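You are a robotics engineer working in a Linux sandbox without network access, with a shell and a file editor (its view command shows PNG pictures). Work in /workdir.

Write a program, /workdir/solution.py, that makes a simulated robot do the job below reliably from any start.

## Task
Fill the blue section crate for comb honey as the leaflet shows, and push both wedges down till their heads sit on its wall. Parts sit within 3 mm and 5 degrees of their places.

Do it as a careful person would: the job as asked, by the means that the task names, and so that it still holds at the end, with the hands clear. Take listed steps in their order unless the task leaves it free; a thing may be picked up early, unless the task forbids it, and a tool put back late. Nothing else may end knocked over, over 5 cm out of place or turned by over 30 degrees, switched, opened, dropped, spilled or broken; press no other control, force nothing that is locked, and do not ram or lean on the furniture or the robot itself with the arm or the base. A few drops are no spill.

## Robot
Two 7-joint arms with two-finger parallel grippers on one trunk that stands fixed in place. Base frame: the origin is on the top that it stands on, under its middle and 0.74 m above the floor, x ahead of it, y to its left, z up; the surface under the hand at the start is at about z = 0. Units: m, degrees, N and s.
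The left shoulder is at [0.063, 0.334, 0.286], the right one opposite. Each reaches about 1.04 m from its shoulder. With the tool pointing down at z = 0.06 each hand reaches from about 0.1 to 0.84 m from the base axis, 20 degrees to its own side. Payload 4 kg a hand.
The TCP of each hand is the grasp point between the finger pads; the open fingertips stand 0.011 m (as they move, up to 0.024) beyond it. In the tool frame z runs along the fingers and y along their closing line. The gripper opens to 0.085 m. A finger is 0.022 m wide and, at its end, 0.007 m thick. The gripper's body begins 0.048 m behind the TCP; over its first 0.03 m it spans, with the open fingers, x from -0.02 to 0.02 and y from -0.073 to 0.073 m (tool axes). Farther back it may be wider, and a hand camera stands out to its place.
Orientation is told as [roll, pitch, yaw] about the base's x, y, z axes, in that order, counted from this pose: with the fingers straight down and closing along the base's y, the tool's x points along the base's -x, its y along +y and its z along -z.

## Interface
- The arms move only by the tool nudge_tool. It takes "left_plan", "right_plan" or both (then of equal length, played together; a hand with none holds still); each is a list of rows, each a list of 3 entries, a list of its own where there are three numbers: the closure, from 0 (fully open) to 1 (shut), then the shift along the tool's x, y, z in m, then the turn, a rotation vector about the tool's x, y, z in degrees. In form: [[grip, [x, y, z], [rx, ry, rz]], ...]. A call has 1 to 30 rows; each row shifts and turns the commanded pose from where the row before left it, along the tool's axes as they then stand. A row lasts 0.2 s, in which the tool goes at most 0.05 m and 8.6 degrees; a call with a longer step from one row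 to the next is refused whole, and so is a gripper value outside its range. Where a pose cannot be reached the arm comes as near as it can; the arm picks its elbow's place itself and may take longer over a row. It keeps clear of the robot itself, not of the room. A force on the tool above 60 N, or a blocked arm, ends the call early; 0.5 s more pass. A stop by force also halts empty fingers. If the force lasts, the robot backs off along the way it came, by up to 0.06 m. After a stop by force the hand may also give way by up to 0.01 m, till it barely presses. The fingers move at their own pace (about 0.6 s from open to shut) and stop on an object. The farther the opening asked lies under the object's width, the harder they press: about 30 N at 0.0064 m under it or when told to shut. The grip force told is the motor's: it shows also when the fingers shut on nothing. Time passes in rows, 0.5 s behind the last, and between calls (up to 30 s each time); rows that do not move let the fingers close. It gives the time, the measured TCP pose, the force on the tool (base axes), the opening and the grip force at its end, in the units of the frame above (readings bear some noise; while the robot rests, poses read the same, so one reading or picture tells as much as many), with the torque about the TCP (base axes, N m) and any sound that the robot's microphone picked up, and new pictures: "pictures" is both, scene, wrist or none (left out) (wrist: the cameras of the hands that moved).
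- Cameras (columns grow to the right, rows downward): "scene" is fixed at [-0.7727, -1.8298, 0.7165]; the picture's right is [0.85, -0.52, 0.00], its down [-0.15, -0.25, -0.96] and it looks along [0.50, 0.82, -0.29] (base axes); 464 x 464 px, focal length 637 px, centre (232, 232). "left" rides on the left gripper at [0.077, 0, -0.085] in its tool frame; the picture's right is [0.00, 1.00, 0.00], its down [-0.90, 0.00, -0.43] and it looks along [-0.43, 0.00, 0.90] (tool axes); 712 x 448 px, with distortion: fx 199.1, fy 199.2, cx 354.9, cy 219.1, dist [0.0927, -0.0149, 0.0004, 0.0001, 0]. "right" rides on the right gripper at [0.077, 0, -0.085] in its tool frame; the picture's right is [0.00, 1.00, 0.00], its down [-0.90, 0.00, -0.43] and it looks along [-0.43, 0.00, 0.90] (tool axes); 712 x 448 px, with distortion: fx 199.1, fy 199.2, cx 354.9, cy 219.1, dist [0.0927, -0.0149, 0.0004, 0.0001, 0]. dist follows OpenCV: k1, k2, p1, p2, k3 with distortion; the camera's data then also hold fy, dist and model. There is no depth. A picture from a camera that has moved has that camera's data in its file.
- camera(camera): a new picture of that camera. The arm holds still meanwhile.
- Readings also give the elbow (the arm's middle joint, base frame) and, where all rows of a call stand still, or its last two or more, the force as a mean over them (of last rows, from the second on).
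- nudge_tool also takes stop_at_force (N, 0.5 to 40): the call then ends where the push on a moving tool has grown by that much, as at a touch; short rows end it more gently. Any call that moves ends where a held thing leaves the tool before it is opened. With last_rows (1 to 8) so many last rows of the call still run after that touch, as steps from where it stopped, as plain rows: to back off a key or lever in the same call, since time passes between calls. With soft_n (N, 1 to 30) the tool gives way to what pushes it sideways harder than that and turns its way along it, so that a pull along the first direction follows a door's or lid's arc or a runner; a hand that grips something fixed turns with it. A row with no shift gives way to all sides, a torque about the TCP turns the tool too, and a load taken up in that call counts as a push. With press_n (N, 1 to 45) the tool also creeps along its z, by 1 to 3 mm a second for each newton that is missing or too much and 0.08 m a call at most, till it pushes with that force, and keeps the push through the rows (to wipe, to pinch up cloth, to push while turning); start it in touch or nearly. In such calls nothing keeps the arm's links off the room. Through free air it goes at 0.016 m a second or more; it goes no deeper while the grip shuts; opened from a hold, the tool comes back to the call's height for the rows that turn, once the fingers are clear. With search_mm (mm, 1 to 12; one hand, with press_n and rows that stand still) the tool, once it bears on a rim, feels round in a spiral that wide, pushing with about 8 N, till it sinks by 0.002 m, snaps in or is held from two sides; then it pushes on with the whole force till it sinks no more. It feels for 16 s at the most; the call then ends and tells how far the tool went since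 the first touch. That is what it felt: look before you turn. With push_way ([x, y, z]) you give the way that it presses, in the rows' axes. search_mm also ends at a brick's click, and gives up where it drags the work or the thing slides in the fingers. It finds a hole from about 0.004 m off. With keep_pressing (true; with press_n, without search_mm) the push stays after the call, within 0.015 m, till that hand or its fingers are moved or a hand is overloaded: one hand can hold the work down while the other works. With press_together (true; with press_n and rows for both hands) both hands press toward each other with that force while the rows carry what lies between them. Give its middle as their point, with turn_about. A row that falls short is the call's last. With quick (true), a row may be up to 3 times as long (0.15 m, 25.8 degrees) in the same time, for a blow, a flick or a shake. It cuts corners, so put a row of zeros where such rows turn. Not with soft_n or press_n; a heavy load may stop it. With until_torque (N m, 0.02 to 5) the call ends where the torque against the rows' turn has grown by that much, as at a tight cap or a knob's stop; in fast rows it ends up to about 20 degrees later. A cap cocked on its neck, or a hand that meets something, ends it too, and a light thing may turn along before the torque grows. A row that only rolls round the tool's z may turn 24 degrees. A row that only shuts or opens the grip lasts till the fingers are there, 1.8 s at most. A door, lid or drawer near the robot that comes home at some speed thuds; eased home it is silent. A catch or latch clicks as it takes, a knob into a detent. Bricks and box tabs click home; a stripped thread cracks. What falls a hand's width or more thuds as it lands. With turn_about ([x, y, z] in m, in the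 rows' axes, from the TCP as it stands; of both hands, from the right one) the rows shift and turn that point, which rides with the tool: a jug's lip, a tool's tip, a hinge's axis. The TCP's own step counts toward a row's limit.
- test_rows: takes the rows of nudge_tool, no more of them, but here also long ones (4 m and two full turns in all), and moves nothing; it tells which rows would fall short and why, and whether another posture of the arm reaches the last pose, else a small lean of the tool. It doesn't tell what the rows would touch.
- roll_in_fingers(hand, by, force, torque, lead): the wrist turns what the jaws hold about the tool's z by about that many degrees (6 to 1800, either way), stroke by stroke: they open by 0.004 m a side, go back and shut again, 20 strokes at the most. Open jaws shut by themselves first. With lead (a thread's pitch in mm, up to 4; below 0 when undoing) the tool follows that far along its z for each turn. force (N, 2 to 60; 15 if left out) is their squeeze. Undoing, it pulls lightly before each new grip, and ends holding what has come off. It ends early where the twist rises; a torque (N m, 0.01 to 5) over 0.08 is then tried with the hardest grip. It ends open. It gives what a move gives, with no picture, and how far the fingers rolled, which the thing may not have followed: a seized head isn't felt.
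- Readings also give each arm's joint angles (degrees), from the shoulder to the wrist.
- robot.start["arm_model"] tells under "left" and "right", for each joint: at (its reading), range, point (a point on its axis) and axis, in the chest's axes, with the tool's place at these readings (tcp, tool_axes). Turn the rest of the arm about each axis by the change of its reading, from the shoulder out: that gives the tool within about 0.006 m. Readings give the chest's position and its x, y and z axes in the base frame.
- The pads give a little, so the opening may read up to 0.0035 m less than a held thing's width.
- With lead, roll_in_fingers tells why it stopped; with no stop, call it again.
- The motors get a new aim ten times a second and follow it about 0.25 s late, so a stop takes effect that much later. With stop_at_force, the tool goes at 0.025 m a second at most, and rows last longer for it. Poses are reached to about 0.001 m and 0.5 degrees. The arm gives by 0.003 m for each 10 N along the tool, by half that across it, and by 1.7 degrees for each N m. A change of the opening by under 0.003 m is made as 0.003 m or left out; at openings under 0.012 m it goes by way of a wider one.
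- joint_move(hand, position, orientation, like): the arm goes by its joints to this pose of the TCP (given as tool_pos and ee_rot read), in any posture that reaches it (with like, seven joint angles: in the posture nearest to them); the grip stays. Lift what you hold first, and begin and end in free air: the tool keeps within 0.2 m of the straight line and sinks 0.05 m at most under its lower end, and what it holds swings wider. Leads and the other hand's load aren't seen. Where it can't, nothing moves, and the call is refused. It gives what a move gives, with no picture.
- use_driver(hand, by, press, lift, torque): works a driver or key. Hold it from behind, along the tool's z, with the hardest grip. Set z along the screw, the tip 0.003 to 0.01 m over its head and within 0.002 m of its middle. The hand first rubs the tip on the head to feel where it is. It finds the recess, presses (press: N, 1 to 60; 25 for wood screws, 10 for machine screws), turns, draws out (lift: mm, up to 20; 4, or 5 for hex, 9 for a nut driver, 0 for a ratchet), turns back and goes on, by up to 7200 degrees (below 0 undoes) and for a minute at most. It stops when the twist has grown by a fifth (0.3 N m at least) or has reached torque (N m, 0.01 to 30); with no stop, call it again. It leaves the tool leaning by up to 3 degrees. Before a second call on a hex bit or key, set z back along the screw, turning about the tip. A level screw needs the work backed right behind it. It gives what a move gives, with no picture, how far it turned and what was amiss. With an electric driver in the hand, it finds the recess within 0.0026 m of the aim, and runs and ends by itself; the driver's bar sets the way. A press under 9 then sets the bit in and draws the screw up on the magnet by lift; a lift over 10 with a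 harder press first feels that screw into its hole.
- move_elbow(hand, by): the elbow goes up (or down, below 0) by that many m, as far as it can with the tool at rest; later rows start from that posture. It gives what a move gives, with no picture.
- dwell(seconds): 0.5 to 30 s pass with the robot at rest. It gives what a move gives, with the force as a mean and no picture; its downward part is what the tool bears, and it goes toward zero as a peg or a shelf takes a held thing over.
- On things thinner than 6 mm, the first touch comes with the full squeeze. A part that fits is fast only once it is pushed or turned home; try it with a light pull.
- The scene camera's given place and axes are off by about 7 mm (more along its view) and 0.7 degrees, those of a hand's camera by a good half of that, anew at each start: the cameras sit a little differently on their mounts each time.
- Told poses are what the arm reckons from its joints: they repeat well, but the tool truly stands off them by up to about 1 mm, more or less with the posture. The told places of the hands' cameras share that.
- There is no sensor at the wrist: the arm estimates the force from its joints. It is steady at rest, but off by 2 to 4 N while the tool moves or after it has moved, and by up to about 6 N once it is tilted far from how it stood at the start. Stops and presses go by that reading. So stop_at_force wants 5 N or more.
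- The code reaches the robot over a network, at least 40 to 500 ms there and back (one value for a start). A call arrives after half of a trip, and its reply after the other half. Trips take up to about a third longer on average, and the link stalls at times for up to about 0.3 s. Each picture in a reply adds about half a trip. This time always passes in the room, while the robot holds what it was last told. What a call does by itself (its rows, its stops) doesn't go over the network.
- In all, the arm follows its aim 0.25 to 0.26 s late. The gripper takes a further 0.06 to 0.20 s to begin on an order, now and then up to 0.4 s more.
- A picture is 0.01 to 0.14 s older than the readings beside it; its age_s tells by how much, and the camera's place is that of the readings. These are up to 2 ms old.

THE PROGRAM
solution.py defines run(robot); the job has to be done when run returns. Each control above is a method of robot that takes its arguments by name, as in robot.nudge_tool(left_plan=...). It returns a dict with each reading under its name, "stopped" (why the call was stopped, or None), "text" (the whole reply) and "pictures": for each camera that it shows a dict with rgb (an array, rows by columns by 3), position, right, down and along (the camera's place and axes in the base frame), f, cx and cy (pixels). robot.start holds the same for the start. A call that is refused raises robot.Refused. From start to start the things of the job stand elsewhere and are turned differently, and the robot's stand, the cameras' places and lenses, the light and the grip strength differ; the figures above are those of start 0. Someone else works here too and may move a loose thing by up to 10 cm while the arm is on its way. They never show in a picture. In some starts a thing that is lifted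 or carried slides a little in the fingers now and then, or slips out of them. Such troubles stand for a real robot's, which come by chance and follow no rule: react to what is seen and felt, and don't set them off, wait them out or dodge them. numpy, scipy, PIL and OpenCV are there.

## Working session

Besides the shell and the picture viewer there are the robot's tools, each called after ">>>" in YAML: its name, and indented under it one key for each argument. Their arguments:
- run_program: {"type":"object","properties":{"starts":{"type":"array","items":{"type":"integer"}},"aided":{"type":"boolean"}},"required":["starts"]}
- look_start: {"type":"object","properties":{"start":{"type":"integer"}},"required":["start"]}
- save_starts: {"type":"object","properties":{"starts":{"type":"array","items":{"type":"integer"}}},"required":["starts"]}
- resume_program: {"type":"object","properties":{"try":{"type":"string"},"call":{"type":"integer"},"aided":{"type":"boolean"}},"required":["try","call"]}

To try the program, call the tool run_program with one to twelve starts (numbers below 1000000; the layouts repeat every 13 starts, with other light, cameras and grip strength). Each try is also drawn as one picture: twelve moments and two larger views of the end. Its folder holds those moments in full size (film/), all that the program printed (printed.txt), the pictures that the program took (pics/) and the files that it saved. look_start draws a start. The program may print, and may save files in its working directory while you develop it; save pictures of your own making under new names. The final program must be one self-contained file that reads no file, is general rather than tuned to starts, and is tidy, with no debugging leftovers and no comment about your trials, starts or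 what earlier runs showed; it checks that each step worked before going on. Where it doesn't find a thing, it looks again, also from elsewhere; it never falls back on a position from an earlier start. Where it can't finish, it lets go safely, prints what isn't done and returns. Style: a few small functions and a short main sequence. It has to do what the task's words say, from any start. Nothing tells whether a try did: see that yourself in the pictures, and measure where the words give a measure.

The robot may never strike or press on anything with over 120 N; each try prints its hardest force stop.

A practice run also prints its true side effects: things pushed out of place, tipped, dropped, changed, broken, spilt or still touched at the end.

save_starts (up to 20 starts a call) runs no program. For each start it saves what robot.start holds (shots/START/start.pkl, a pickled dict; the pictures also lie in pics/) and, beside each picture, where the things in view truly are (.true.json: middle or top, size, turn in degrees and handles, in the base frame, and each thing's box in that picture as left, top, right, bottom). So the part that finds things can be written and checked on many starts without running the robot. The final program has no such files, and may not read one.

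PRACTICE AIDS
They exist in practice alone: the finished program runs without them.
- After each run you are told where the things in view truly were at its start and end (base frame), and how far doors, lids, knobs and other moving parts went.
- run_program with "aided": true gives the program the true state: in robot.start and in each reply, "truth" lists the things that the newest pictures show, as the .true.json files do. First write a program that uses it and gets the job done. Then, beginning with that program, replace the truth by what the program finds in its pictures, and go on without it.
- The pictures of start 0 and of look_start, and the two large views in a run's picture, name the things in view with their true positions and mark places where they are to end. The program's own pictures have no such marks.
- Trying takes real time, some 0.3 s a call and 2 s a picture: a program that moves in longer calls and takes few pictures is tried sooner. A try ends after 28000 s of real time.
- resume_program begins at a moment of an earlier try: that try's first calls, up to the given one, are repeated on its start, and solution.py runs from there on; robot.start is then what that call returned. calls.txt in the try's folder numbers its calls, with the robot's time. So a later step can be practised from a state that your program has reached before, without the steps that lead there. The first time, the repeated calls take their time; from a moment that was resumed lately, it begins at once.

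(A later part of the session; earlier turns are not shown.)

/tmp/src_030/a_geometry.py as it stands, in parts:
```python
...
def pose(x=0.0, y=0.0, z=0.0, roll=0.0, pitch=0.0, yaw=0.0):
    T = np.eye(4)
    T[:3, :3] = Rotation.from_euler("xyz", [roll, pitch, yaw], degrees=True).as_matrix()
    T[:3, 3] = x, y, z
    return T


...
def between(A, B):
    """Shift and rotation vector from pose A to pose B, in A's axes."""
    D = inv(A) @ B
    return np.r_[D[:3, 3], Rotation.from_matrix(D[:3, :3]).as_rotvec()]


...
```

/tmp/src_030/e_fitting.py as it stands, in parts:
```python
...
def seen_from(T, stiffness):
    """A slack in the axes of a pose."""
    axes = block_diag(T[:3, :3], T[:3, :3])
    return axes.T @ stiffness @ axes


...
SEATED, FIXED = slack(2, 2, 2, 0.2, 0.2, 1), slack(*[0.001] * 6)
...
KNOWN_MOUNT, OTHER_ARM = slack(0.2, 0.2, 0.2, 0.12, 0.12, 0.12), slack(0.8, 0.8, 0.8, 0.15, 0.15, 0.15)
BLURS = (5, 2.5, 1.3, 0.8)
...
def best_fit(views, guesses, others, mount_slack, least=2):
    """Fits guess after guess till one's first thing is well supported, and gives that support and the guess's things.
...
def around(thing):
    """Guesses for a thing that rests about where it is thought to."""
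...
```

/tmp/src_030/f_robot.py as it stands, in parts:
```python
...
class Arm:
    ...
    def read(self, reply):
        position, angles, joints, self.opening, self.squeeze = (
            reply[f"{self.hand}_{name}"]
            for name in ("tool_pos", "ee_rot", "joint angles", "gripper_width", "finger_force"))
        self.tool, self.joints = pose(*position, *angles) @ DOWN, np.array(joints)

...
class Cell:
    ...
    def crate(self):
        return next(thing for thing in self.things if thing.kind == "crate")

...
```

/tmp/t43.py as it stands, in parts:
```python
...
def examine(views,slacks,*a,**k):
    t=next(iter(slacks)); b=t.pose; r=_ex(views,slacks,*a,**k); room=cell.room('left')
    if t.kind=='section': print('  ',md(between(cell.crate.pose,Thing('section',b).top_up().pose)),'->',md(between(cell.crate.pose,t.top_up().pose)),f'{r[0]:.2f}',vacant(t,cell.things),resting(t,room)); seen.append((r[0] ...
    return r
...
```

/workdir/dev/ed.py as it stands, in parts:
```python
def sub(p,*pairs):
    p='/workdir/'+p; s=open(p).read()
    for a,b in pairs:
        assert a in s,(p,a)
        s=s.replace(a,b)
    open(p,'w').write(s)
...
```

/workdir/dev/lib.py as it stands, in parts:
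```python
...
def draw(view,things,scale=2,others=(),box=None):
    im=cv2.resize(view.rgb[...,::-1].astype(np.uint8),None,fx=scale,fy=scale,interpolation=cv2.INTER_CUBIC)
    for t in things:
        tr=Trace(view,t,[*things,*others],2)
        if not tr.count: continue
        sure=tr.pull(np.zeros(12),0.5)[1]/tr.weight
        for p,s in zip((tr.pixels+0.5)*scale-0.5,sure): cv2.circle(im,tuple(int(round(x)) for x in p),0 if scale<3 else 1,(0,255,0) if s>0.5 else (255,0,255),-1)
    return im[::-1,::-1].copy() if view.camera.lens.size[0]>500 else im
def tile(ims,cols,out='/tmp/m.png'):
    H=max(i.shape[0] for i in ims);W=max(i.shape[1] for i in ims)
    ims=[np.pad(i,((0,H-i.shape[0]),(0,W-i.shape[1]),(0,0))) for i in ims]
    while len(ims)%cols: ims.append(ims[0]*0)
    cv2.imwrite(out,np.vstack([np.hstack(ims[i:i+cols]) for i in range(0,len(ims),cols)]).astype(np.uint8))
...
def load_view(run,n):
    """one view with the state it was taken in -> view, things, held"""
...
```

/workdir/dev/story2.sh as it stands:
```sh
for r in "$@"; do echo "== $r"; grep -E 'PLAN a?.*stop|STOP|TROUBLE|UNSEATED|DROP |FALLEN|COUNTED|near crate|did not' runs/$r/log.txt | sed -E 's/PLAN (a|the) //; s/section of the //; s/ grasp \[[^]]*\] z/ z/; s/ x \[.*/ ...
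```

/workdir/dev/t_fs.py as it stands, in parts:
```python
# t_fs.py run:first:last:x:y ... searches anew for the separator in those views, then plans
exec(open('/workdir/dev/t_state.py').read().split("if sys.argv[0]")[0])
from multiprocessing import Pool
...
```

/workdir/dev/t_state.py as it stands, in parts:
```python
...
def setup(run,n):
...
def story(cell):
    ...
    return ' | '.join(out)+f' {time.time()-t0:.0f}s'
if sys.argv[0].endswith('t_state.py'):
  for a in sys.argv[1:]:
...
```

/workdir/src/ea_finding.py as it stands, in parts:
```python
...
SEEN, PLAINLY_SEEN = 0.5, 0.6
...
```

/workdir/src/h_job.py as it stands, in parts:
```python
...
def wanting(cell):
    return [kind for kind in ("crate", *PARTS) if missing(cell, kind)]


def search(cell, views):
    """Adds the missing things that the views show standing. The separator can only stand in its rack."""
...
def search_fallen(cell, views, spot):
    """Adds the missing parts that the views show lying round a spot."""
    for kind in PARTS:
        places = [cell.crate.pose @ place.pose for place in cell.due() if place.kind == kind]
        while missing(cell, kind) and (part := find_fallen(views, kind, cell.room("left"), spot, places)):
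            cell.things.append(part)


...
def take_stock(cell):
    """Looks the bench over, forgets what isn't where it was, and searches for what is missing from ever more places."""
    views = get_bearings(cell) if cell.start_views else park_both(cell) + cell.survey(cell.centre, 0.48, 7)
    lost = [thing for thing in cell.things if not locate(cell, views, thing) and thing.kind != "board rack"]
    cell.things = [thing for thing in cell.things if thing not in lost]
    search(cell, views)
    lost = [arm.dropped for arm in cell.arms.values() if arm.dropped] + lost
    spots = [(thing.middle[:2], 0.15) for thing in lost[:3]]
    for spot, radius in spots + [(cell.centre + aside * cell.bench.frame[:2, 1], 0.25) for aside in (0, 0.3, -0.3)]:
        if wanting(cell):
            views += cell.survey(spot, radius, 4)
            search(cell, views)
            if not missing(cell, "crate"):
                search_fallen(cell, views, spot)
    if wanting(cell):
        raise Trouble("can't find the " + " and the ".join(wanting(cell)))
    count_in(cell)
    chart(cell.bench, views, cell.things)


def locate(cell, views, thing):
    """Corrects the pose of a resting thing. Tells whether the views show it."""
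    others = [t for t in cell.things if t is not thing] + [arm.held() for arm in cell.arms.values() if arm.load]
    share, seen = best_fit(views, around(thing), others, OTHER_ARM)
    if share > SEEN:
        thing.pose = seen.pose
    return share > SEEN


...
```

```bash
cd /workdir; bash dev/story2.sh 031_start44 031_start47; tail -30 runs/031_start47/log.txt | cut -c1-200
```

```text
== 031_start44
[107] STOP(the held thing left th)
[107] TROUBLE the separator slipped out
[204] FALLEN separator v26 None
[255] FALLEN separator v30 [0.579 0.185 0.051] up [0.003 -0.006 1.] low 0.0132
[255] near crate separator -1.0 9.9 13.9 -0.2 -0.0 0.1
[255] COUNTED IN the separator -1.0 -1.1 0.4 -0.2 -0.0 0.1
[318] DROP 1 section 52.5 40.1 125.4 0.1 -0.5 0.2
[322] TROUBLE the section slipped out
[391] near crate section 37.8 -17.3 4.2 -0.3 -0.1 -0.7
[580] DROP 3 section 50.2 -23.5 71.2 8.0 0.0 -0.4
[585] TROUBLE the section slipped out
[674] FALLEN section v100 [0.644 0.193 0.058] up [-0.003 0.009 1.] low 0.0034
[674] near crate section 50.6 -26.3 4.2 0.1 -0.3 -179.6
[674] COUNTED IN a front row -3.9 -11.3 -0.8 -0.2 -0.0 0.4
[789] DROP 5 follower 2.5 -48.1 85.8 0.2 -2.9 0.3
[794] TROUBLE the follower slipped out
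[900] FALLEN follower v137 [0.62 0.137 0.104] up [0.348 0.001 0.938] low 0.0032
[900] near crate follower 18.8 -50.8 40.3 0.7 -20.2 -0.3
[1104] DROP 7 wedge -65.3 -63.6 122.4 -1.2 0.3 -0.3
[1112] TROUBLE the wedge slipped out
[1219] FALLEN wedge v193 None
[1260] FALLEN wedge v197 None
[1289] FALLEN wedge v201 None
[1339] FALLEN wedge v205 None
[1339] TROUBLE can't find the wedge
[1438] FALLEN wedge v218 None
[1479] FALLEN wedge v222 None
[1510] FALLEN wedge v226 None
[1562] FALLEN wedge v230 None
[1562] TROUBLE can't find the wedge
[1662] FALLEN wedge v243 None
[1705] FALLEN wedge v247 None
[1736] FALLEN wedge v251 None
[1787] FALLEN wedge v255 None
[1787] TROUBLE can't find the wedge
== 031_start47
[197] DROP 1 section 51.2 39.1 124.9 -0.2 -0.3 -179.9
[200] TROUBLE the section slipped out
[513] TROUBLE can't find the crate and the section
[843]   travel left [-30.  -1.  -0. 103.  -0.  78.   0.] off [-30.   1. -30.  -1.   0.   0.   0.]
[848]   travel left [  0.  -1.   0. 103.   0.  78.   0.] off [-43.   1. -43.  -1.   0.  -0.   1.]
[853]   travel left [ 30.  -1.   0. 103.   0.  78.   0.] off [-56.   2. -56.  -1.   0.   0.   0.]
[859]   travel left [-90.  -1.  -0. 102.  -0.  80.   0.] off [10. -0. 10.  0.  0. -0. -0.]
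[869]   travel right [ 90.   8.  -0. 107.   0.  45.  -0.] off [-3.  0. -4. -0.  1. -0. -1.]
[880]   travel right [-90.  -1.  -0. 102.  -0.  80.  -0.] off [14. -1. 14.  1.  0. -0.  0.]
[896]   travel left [-90.   1.  -0. 111.   0.  68.   0.] off [11. -0. 11.  0. -0.  0.  0.]
[899]   travel left [-60.   1.   0. 111.  -0.  68.   0.] off [-3.  0. -2. -0. -0.  0.  0.]
[904]   travel left [-120.   -1.   -0.  103.   -0.   78.    0.] off [ 6. -0.  7.  0. -0. -0.  0.]
[910]   travel left [-30.   1.  -0. 111.   0.  68.   0.] off [-4. -0. -3. -0.  0. -0. -0.]
[914]   travel left [-90.  -1.  -0. 102.  -0.  80.   0.] off [ 8. -0.  9.  0. -0.  0.  0.]
[936]   travel left [-90.   1.  -0. 111.   0.  68.   0.] off [ 9. -0. 10.  0. -0.  0.  1.]
[938]   travel left [-60.   1.   0. 111.  -0.  68.   0.] off [-4.  0. -4. -0.  0.  0. -0.]
[943]   travel left [-120.   -1.   -0.  103.   -0.   78.    0.] off [ 5. -0.  5.  0. -0. -0.  1.]
[949]   travel left [-30.   1.  -0. 111.   0.  68.   0.] off [-5.  0. -5. -0.  0. -0. -0.]
[954]   travel left [-90.  -1.  -0. 102.  -0.  80.   0.] off [ 9. -0.  8.  0.  0. -0. -0.]
[983]   travel left [-90.   8.   0. 107.  -0.  45.   0.] off [ 3.  0.  4.  0. -1.  0.  2.]
[986]   travel left [-60.   8.  -0. 107.   0.  45.  -0.] off [-2.  0. -3. -0.  1.  0. -1.]
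[991]   travel left [-120.  -15.   -0.  118.   -0.   57.    0.] off [ 4. -0.  3.  0.  1. -0. -1.]
[996]   travel left [-30. -13.   0. 126.   0.  47.  -0.] off [-1. -0. -0.  0. -0. -0.  0.]
[1001]   travel left [-90.  -1.  -0. 102.  -0.  80.   0.] off [10. -0. 10.  0.  0. -0. -0.]
[1038]   travel left [ 30.   1.   0. 111.  -0.  68.   0.] off [-19.   1. -19.  -1.   1.  -0.  -1.]
[1042]   travel left [ 60.  -1.  -0. 103.  -0.  78.   0.] off [-34.   1. -33.  -1.  -0.  -0.   1.]
[1051]   travel left [-90.  -1.  -0. 102.  -0.  80.   0.] off [ 3. -0.  3.  0.  0.  0.  0.]
[1058]   travel right [ 60.   8.  -0. 107.  -0.  45.  -0.] off [-1. -0. -2.  0.  1. -0. -0.]
[1062]   travel right [ 90.   8.  -0. 107.   0.  45.  -0.] off [-1. -0. -1.  0.  0. -0.  0.]
[1073]   travel right [-90.  -1.  -0. 102.  -0.  80.  -0.] off [16. -1. 16.  1.  1. -0. -0.]
[1073] TROUBLE can't find the crate and the section
[1104]   feel True off 0.0 0.3 0.1 0.1 0.0 -0.0 F [ 0.1 -0.4 -0.4]
[1105]   feel True off 0.0 -0.3 -0.1 -0.1 0.0 -0.1 F [-0.1  0.6  0.3]
```

View /workdir/runs/031_start47/film.png

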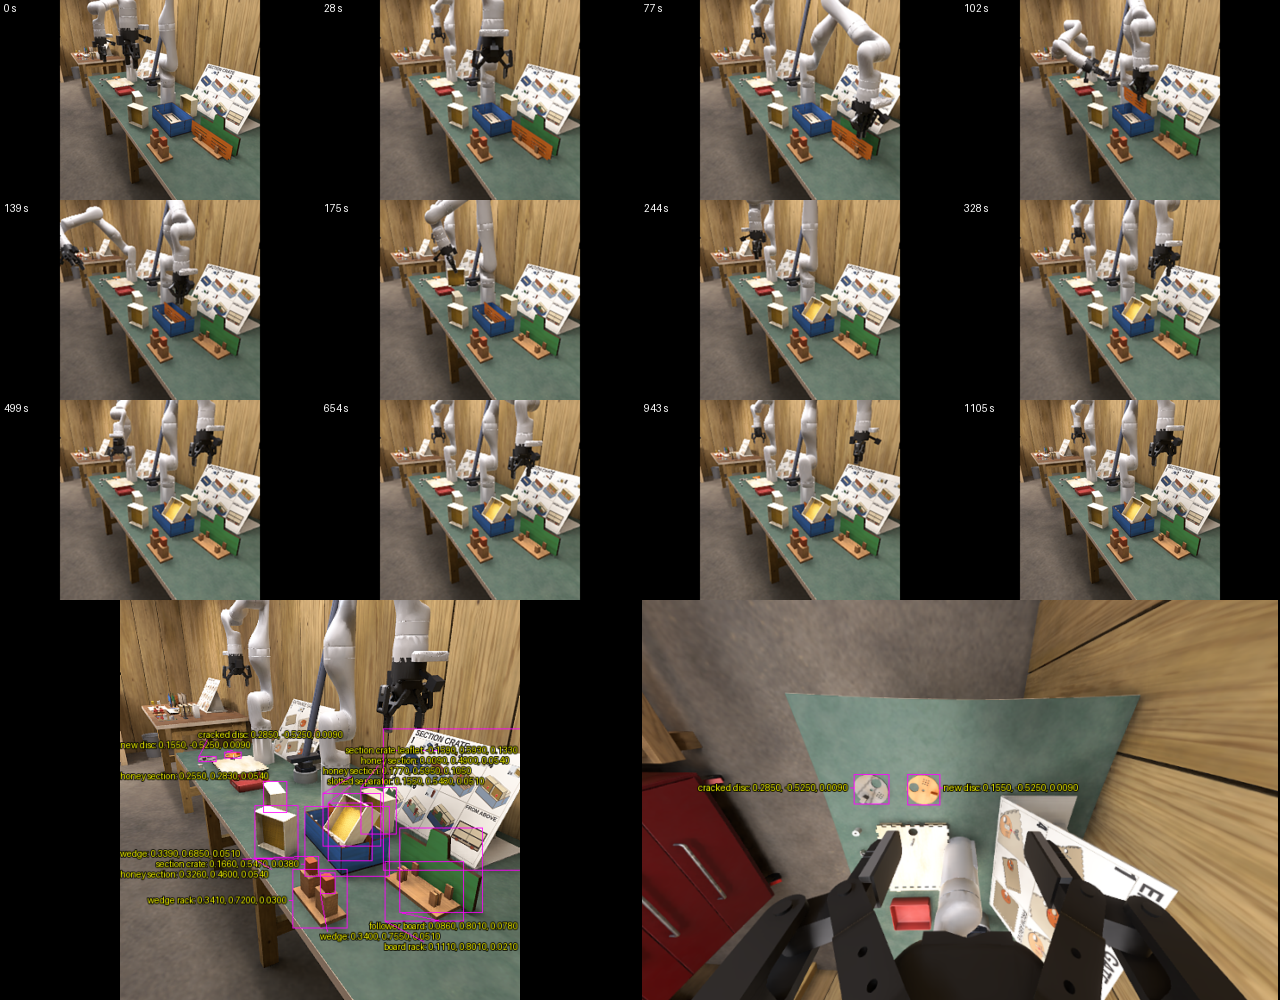

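```bash
cd /workdir; grep -n "STOCK\|DROP" runs/031_start47/log.txt | head; ls runs/031_start47/v*.pkl | wc -l; grep -n " v[0-9]" runs/031_start47/log.txt | tail -3 | cut -c1-150; cat > /tmp/t47.py <<'EOF'
exec(open('/workdir/dev/t_state.py').read().split("if sys.argv[0]")[0])
md=lambda v:' '.join(f'{x:.0f}' for x in np.r_[v[:3]*1000,np.degrees(v[3:])])
run=sys.argv[1]; a,b=map(int,sys.argv[2:4]); cell=setup(run,a); V=[load_view(run,k)[0] for k in range(a,b+1)]
print([(v.n,v.name,round(v.d['t'])) for v in V])
for t in cell.things:
    share,seen=best_fit(V,around(t),[o for o in cell.things if o is not t],OTHER_ARM); print(t.kind,f'{share:.2f}',md(between(t.pose,seen.pose)))
c=cell.crate
print([f'{examine([v],{replace(c):seen_from(c.pose,SEATED)},[o for o in cell.things if o is not c],OTHER_ARM,BLURS[2:])[0]:.2f}' for v in V])
tile([draw(v,[c],1.3,cell.things) for v in V],3)
EOF
```

```text
1:[0] STOCK
35:[99] DROPS {1: 1, 3: 3, 5: 0, 7: 1}
104:[197] DROP 1 section 51.2 39.1 124.9 -0.2 -0.3 -179.9
108:[204] STOCK
150:[544] STOCK
184:[826] STOCK
113
100:[197]   v32+ sec 0.72 at 51.2 39.1 124.9 -0.2 0.1 0.1 moved -0.0 0.0 -0.0 0.1 -0.1 0.1 | cra 0.80 
101:[197]   v32+ sec 0.73 at 51.2 39.1 124.8 -0.2 0.1 0.1 moved -0.1 0.0 -0.0 0.1 -0.1 0.1 | cra 0.80 
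102:[197]   v32+ sec 0.72 at 51.2 39.1 124.9 -0.2 0.1 0.1 moved -0.1 0.0 -0.0 0.1 -0.1 0.1 | cra 0.80 
```

```bash
cd /workdir; OMP_NUM_THREADS=1 python /tmp/t47.py 031_start47 34 42
```

```text
[(34, 'left', 206), (35, 'right', 218), (36, 'left', 222), (37, 'left', 225), (38, 'left', 229), (39, 'left', 235), (40, 'left', 240), (41, 'left', 245), (42, 'right', 261)]
crate 0.47 -0 1 0 -0 0 0
section 0.78 0 -0 0 -0 -0 0
section 0.77 1 -1 -0 -0 -0 -0
section 0.78 0 0 -0 -0 -0 0
follower 0.77 0 0 -1 -0 0 0
wedge rack 0.79 0 -0 -1 0 -0 0
wedge 0.77 -0 0 0 0 -0 0
wedge 0.77 -0 0 0 0 -0 0
board rack 0.72 1 0 -1 -0 0 0
['0.45', '0.00', '0.43', '0.39', '0.60', '0.50', '0.40', '0.67', '0.71']
```

View /tmp/m.png

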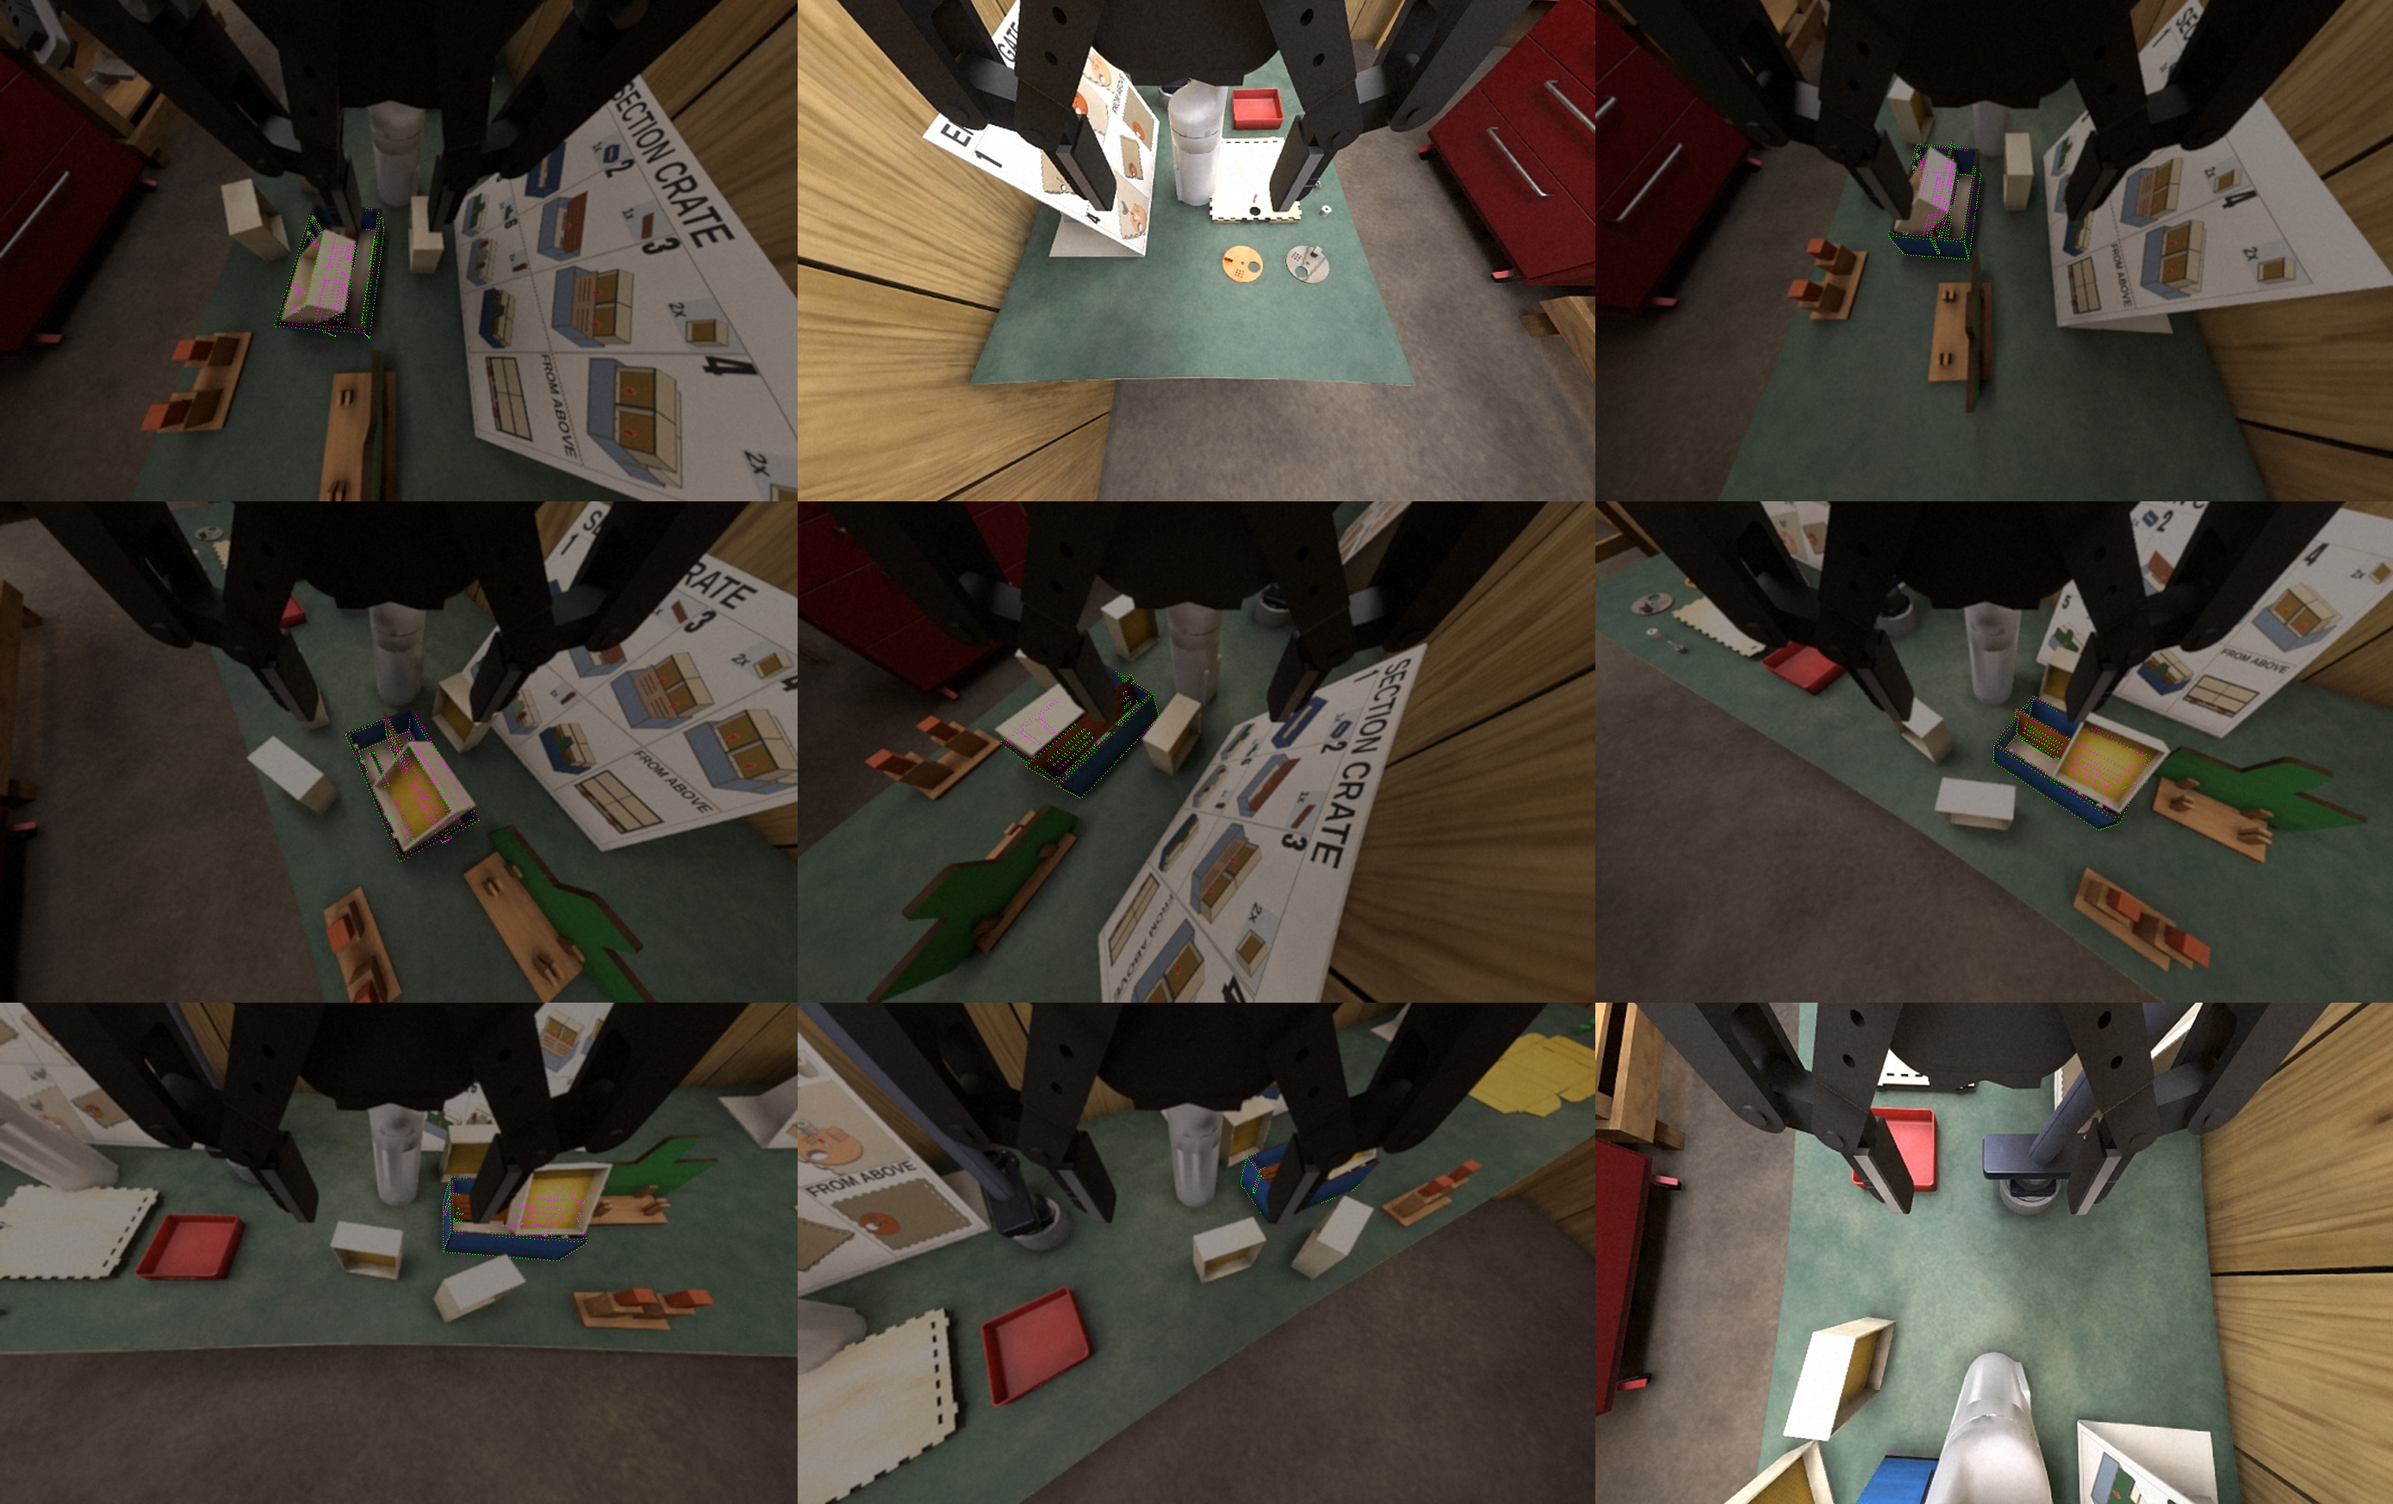

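```bash
cd /workdir; cat > /tmp/e3.py <<'EOF'
exec(open('/workdir/dev/ed.py').read())
sub('src/h_job.py',
('''    lost = [thing for thing in cell.things if not locate(cell, views, thing) and thing.kind != "board rack"]
''','''    least = {"crate": SEEN - 0.15} if wanting(cell) else {}  # A part that fell may hide much of it.
    lost = [thing for thing in cell.things
            if not locate(cell, views, thing, least.get(thing.kind, SEEN)) and thing.kind != "board rack"]
'''),
('def locate(cell, views, thing):','def locate(cell, views, thing, least=SEEN):'),
('''    if share > SEEN:
        thing.pose = seen.pose
    return share > SEEN
''','''    if share > least:
        thing.pose = seen.pose
    return share > least
'''))
EOF
python /tmp/e3.py; cat > /tmp/t47b.py <<'EOF'
exec(open('/workdir/dev/t_state.py').read().split("if sys.argv[0]")[0])
md=lambda v:' '.join(f'{x:.0f}' for x in np.r_[v[:3]*1000,np.degrees(v[3:])])
run=sys.argv[1]; a,b=map(int,sys.argv[2:4]); cell=setup(run,a); V=[load_view(run,k)[0] for k in range(a,b+1)]
print(wanting(cell),locate(cell,V[:9],cell.crate,0.35)); search(cell,V); print(wanting(cell))
search_fallen(cell,V,cell.crate.pose[:2,3]); print(wanting(cell),md(between(cell.crate.pose,cell.things[-1].pose)))
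print(story(cell))
EOF
OMP_NUM_THREADS=1 python /tmp/t47b.py 031_start47 34 46; bash dev/story2.sh 031_start50 031_start51 031_start42
```

```text
['section'] True
['section']
[] 53 -41 63 6 -58 -169
STOP z0 l e4 w48 lean 39>10 | in l e5 w48 lean 20>20 16s
== 031_start50
[204] DROP 1 section 51.3 36.5 68.7 0.1 -0.3 -0.0
[208] TROUBLE the section slipped out
[278] near crate section 40.6 36.4 4.2 -0.2 -0.1 0.2
[278] COUNTED IN a back row -13.9 -0.6 -0.8 -0.2 -0.1 0.2
[401] DROP 3 section 50.9 -23.7 71.4 8.2 -0.2 -0.2
[405] TROUBLE the section slipped out
[521] FALLEN section v87 [0.249 0.287 0.059] up [-0.001 0.002 1.] low 0.0050
[521] near crate section 42.7 -23.5 4.4 -0.2 0.0 179.5
[521] COUNTED IN a front row -11.8 -8.5 -0.6 -0.0 -0.1 -0.5
[639] DROP 5 follower 3.3 -47.9 85.3 0.3 -3.1 0.3
[643] TROUBLE the follower slipped out
[752] FALLEN follower v124 [0.273 0.239 0.105] up [-0.347 -0.002 0.938] low 0.0046
[752] near crate follower 19.6 -49.9 41.2 -31.6 -0.1 176.7
[814] TROUBLE the crate isn't where it was
[921] near crate follower 19.8 -49.0 40.9 -31.6 -0.1 176.7
[1092] DROP 7 wedge -65.4 -58.3 51.9 0.2 -0.1 -0.3
[1098] TROUBLE the wedge slipped out
[1217] FALLEN wedge v208 [0.279 0.176 0.065] up [0.006 0.015 1.] low 0.0234
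[1217] near crate wedge -64.6 -58.2 22.5 0.9 -0.4 -0.2
[1217] COUNTED IN a wedge 0.4 1.3 -0.5 0.9 -0.4 -0.2
== 031_start51
[132] STOP(the held thing left th)
[132] TROUBLE the separator slipped out
[243] FALLEN separator v30 [0.277 -0.492 0.058] up [0.047 0.001 0.999] low 0.0157
[243] near crate separator -4.3 11.0 20.5 -4.4 -0.0 -179.9
[274] STOP(the force on the tool )
[381] DROP 1 section 49.8 39.4 120.2 -0.1 -0.1 -0.5
[386] TROUBLE the section slipped out
[498] FALLEN section v64 [0.224 -0.474 0.104] up [-0.011 0.71 0.704] low 0.0483
[498] near crate section 51.8 -47.8 65.7 1.3 -69.0 -166.0
[498] stop [-0.089 0.191 0.] w48 right effort 3.4 part [0.221 -0.436 0.066] z [0. 0. -1.]
[835] DROP 3 section 51.5 -26.0 86.5 -0.3 -12.3 179.5
[839] TROUBLE the section slipped out
[939] FALLEN section v132 [0.232 -0.461 0.059] up [0.002 -0.001 1.] low 0.0049
[939] near crate section 41.9 -20.6 5.2 -0.0 -0.1 3.7
[939] COUNTED IN a front row -12.6 -5.6 0.2 -0.0 -0.1 3.7
[1059] DROP 5 follower 3.5 -53.9 130.3 0.0 -0.1 0.3
[1063] TROUBLE the follower slipped out
[1166] FALLEN follower v165 [0.271 -0.445 0.138] up [-0.005 -0.317 0.949] low 0.0719
[1166] near crate follower 1.9 -56.2 74.1 -18.1 0.4 0.4
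[1304] DROP 6 wedge 65.2 -63.3 120.2 0.0 0.1 0.1
[1309] TROUBLE the wedge slipped out
[1412] FALLEN wedge v201 [0.205 -0.367 0.01] up [0.005 -1. -0.002] low -0.0004
[1412] near crate wedge 47.2 -159.2 9.8 -88.9 17.6 -17.8
[1485] UNSEATED wedge 0.0 0.0 0.0 0.0 0.0 0.0
[1485] TROUBLE a wedge doesn't stay in its place
[1570] near crate wedge 47.6 -159.1 9.4 -88.6 17.6 -17.4
[1570] near crate wedge -65.1 -52.7 33.2 10.0 0.2 0.1
[1631] stop [-0.098 -0.289 0.01] w24 left effort 6.0 part [0.218 -0.329 0.009] z [-0. 0.985 0.174]
[1682] STOP(the held thing left th)
[1682] TROUBLE the wedge slipped out
[1806] FALLEN wedge v249 [0.205 -0.362 0.01] up [-0.005 -1. -0.004] low -0.0005
[1806] near crate wedge 47.9 -164.8 9.4 -89.0 16.3 -15.6
[1806] stop [-0.066 -0.167 0.01] w24 left effort 7.0 part [0.217 -0.323 0.01] z [-0. 1. 0.]
[1998] STOP(the force on the tool )
== 031_start42
[194] DROP 1 section -50.0 40.1 124.9 0.1 -0.1 0.0
[198] TROUBLE the section slipped out
[305] FALLEN section v46 [0.182 -0.536 0.023] up [0.001 1. 0.004] low -0.0009
[520] DROP 3 section 50.4 -31.2 125.8 8.0 0.4 0.3
[524] TROUBLE the section slipped out
[644] FALLEN section v97 [0.216 -0.252 0.113] up [-0.161 0.438 0.884] low 0.0475
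[644] near crate section 50.0 -36.1 65.0 15.6 -39.3 -172.6
[644] stop [0.107 -0.154 -0.001] w3 left effort 9.2 part [0.24 -0.243 0.066] z [-0. -0.643 -0.766]
[787] stop [-0.336 -0.096 0.054] w3 right effort 11.5 part [0.19 -0.482 0.024] z [-0.643 -0.766 -0.]
[1007] DROP 5 follower -2.8 -54.4 130.6 0.2 0.2 -0.0
[1011] TROUBLE the follower slipped out
[1120] FALLEN follower v170 [0.236 -0.295 0.139] up [0.001 -0.341 0.94] low 0.0734
[1120] near crate follower -1.9 -57.2 74.0 -19.3 -0.2 0.2
[1296] DROP 7 wedge 65.4 -63.7 119.6 -0.1 -0.1 0.1
[1300] TROUBLE the wedge slipped out
[1411] FALLEN wedge v218 [0.311 -0.264 0.013] up [1. -0.004 0.003] low 0.0007
[1411] near crate wedge 62.0 -135.4 11.2 -32.8 -85.3 -32.8
[1411] stop [-0.126 -0.143 0.01] w8 right effort 7.7 part [0.339 -0.235 0.013] z [-0.985 0. 0.174]
```

```bash
cd /workdir; awk -F'[][]' '$2>=752 && $2<=990' runs/031_start50/log.txt | grep -v travel | cut -c1-170 | head -70
```

```text
[752] FALLEN follower v124 [0.273 0.239 0.105] up [-0.347 -0.002  0.938] low 0.0046
[752]   near crate follower 19.6 -49.9 41.2 -31.6 -0.1 176.7
[752]   stock: crate [0.223 0.245 0.001] 87 | wedge rack [0.347 0.468 0.001] 89 | wedge [0.344 0.433 0.01 ] 90 | wedge [0.345 0.503 0.01 ] 90 | board rack [0.214 0.562 0.
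[752] PLAN the follower [ 0.    -0.044  0.005] w10 right effort 2.1 part [0.274 0.262 0.042] grasp [0.    0.    0.135] z [ 0.  0. -1.] x [-1.  0.  0.] real 956 cpu 91 MB 
[761]   grip 21.0 -> 21.1 0.1N
[771]   v125 fol 0.59 moved -0.3 0.2 -0.5 -0.0 -0.0 0.1
[771]   v125 fol 0.59 moved -0.6 0.2 -0.4 -0.0 -0.0 0.0
[771]   v125 fol 0.33 moved 4.8 3.1 1.7 -1.5 -0.0 4.1
[771]   v125 fol 0.59 moved -0.5 8.2 -0.3 -0.0 -0.0 0.0
[771]   v125 fol 0.59 moved -7.8 0.2 -2.5 -0.0 -0.0 0.0
[771]   v125 fol 0.55 moved 6.2 0.2 2.1 -0.0 0.0 0.1
[771]   v125 fol 0.59 moved 0.6 0.1 -1.1 -0.1 -0.6 0.1
[775]   feel True off 0.2 -0.4 -0.4 -0.2 -0.1 -0.0 F [ 0.1  2.3 -0.3]
[776]   v126 fol 0.73 moved 0.1 -0.2 -0.8 0.0 -0.2 -0.0
[776]   v126 fol 0.73 moved -0.0 -0.3 -0.5 0.0 -0.2 -0.0
[778]   feel True off -0.3 -0.6 0.9 0.2 -0.0 0.1 F [-0.2  2.  -2.1]
[780]   grip 2.0 -> 10.0 28.4N
[783]   feel True off 0.8 0.6 -0.3 0.1 -0.1 0.0 F [-1.8  0.6 -3.5]
[785]   v127 fol 0.66 at 15.8 -48.8 148.9 0.1 -20.5 -0.1 moved 0.6 -0.0 -0.1 0.0 0.4 0.2 | cra 0.53 
[785]   v127 fol 0.69 at 20.1 -49.0 150.5 0.1 -20.1 -0.2 moved 0.1 -0.0 0.6 0.0 0.1 0.2 | cra 0.52 
[785]   v127 fol 0.69 at 14.4 -48.8 149.8 0.1 -20.3 -0.2 moved 2.0 -0.0 1.0 0.0 0.2 0.2 | cra 0.54 
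[788]   grip 85.0 -> 85.1 0.0N
[793]   v128+ cra 0.60 moved -0.0 -0.2 -0.3 0.0 -0.0 -0.0
[793]   v128+ cra 0.59 moved 3.5 -0.9 0.6 0.1 0.0 0.0
[793]   v128+ cra 0.59 moved 3.6 -9.0 0.7 0.1 0.0 0.0
[793]   v128+ cra 0.59 moved 3.7 7.0 0.7 0.1 0.0 0.0
[793]   v128+ cra 0.59 moved -4.3 -1.0 0.7 0.1 0.0 0.0
[793]   v128+ cra 0.59 moved 9.2 -0.6 0.3 0.1 -0.0 -0.0
[793]   v128+ fol 0.70 at 2.3 -52.8 131.5 0.0 -0.1 0.2 moved -1.5 0.2 0.2 -0.3 -0.7 -0.3 | cra 0.62 
[793]   v128+ fol 0.72 at 4.3 -53.3 132.0 0.1 -0.6 0.2 moved -4.5 0.3 0.4 -0.3 -0.2 -0.4 | cra 0.62 
[793]   v128+ fol 0.72 at 4.4 -53.2 132.0 0.1 -0.7 0.2 moved -4.5 0.3 0.4 -0.3 -0.2 -0.3 | cra 0.62 
[793]   misfit 5.8: -0.7 5.1 1.5 0.0 -0.1 0.2
[795]   feel True off 0.1 0.8 0.3 -0.1 -0.4 0.3 F [-1.9  0.2 -2.2]
[796]   v130+ cra 0.59 moved -0.1 -0.8 1.0 -0.2 -0.2 -0.4
[796]   v130+ cra 0.58 moved 1.3 -1.0 1.1 -0.1 -0.1 -0.2
[796]   v130+ cra 0.58 moved 3.1 -9.5 1.8 -0.0 -0.1 -0.0
[796]   v130+ cra 0.57 moved 1.3 6.9 1.0 -0.1 -0.1 -0.3
[796]   v130+ cra 0.58 moved -6.6 -1.0 1.0 -0.1 -0.1 -0.2
[796]   v130+ cra 0.58 moved 11.0 -1.5 1.8 -0.1 -0.1 -0.1
[796]   v130+ fol 0.79 at 3.4 -58.2 128.7 0.4 0.3 0.1 moved -0.4 -0.0 0.2 -0.0 0.2 -0.0 | cra 0.59 
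[796]   v130+ fol 0.79 at 5.8 -58.6 129.2 0.2 -0.2 0.1 moved -2.1 0.1 0.3 0.0 0.7 -0.1 | cra 0.58 
[796]   v130+ fol 0.79 at 3.8 -58.3 128.7 0.3 -0.1 0.1 moved -1.4 0.0 0.4 0.0 0.5 -0.0 | cra 0.59 
[796]   misfit 2.1: 0.4 -0.3 -1.3 0.4 0.3 0.1
[798]   feel True off -0.4 -0.1 -0.7 -0.1 -0.2 -0.1 F [-0.9  0.4 -3.1]
[799]   v132+ cra 0.57 moved 0.3 0.0 0.4 0.1 -0.1 0.3
[799]   v132+ cra 0.59 moved 4.0 -1.0 1.6 0.0 -0.0 0.4
[799]   v132+ cra 0.59 moved 4.1 -9.0 1.7 -0.0 -0.0 0.4
[799]   v132+ cra 0.59 moved 3.9 6.8 1.8 0.1 -0.1 0.4
[799]   v132+ cra 0.59 moved -3.9 -1.1 1.7 -0.0 -0.0 0.4
[799]   v132+ cra 0.59 moved 12.0 -1.2 1.8 0.1 -0.1 0.4
[799]   v132+ fol 0.79 at 2.2 -57.5 130.0 -0.5 0.2 -0.2 moved -0.4 0.1 0.2 0.0 0.1 0.0 | cra 0.57 
[799]   v132+ fol 0.79 at 3.8 -58.1 131.1 -0.5 -0.3 -0.2 moved -1.9 0.3 0.7 0.0 0.5 -0.0 | cra 0.56 
[799]   v132+ fol 0.80 at 2.7 -57.6 130.4 -0.5 -0.1 -0.2 moved -1.4 0.2 0.6 0.0 0.4 -0.0 | cra 0.57 
[799]   misfit 1.8: -0.8 0.5 0.0 -0.5 0.2 -0.2
[803]   feel True off 0.4 -0.9 0.7 -0.1 0.2 0.2 F [-1.8  0.9 -3.6]
[804]   v134+ cra 0.57 moved 1.5 0.3 -0.4 0.2 -0.0 0.2
[804]   v134+ cra 0.57 moved 1.8 0.4 -0.4 0.2 -0.0 0.2
[804]   v134+ cra 0.57 moved 1.7 -7.6 -0.4 0.2 -0.0 0.2
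[804]   v134+ cra 0.57 moved 1.7 8.3 -0.3 0.2 -0.0 0.2
[804]   v134+ cra 0.57 moved -6.2 0.4 -0.4 0.2 -0.0 0.2
[804]   v134+ cra 0.57 moved 9.7 0.3 -0.4 0.2 -0.0 0.2
[804]   v134+ fol 0.74 at 2.8 -48.0 86.6 -0.1 -3.4 -0.5 moved -0.4 0.2 0.4 -0.1 0.2 -0.1 | cra 0.57 
[804]   v134+ fol 0.76 at 3.2 -48.0 86.7 -0.1 -3.7 -0.5 moved -1.2 0.1 1.0 -0.1 0.4 -0.1 | cra 0.57 
[804]   v134+ fol 0.75 at 3.2 -48.0 86.7 -0.1 -3.7 -0.5 moved -1.2 0.1 1.0 -0.1 0.4 -0.1 | cra 0.57 
[804]   misfit 1.8: -0.1 -0.0 0.6 -0.1 -0.4 -0.5
[807]   feel True off 0.1 0.5 0.2 0.4 -0.2 -0.1 F [ 0.   0.9 -1.8]
[808]   v136+ cra 0.55 moved -0.4 0.4 -0.4 0.1 -0.1 -0.1
[808]   v136+ cra 0.55 moved -0.4 0.4 -0.3 0.1 -0.1 -0.1
[808]   v136+ cra 0.55 moved -0.4 -7.6 -0.3 0.1 -0.1 -0.1
[808]   v136+ cra 0.55 moved -0.4 8.4 -0.3 0.1 -0.1 -0.1
```

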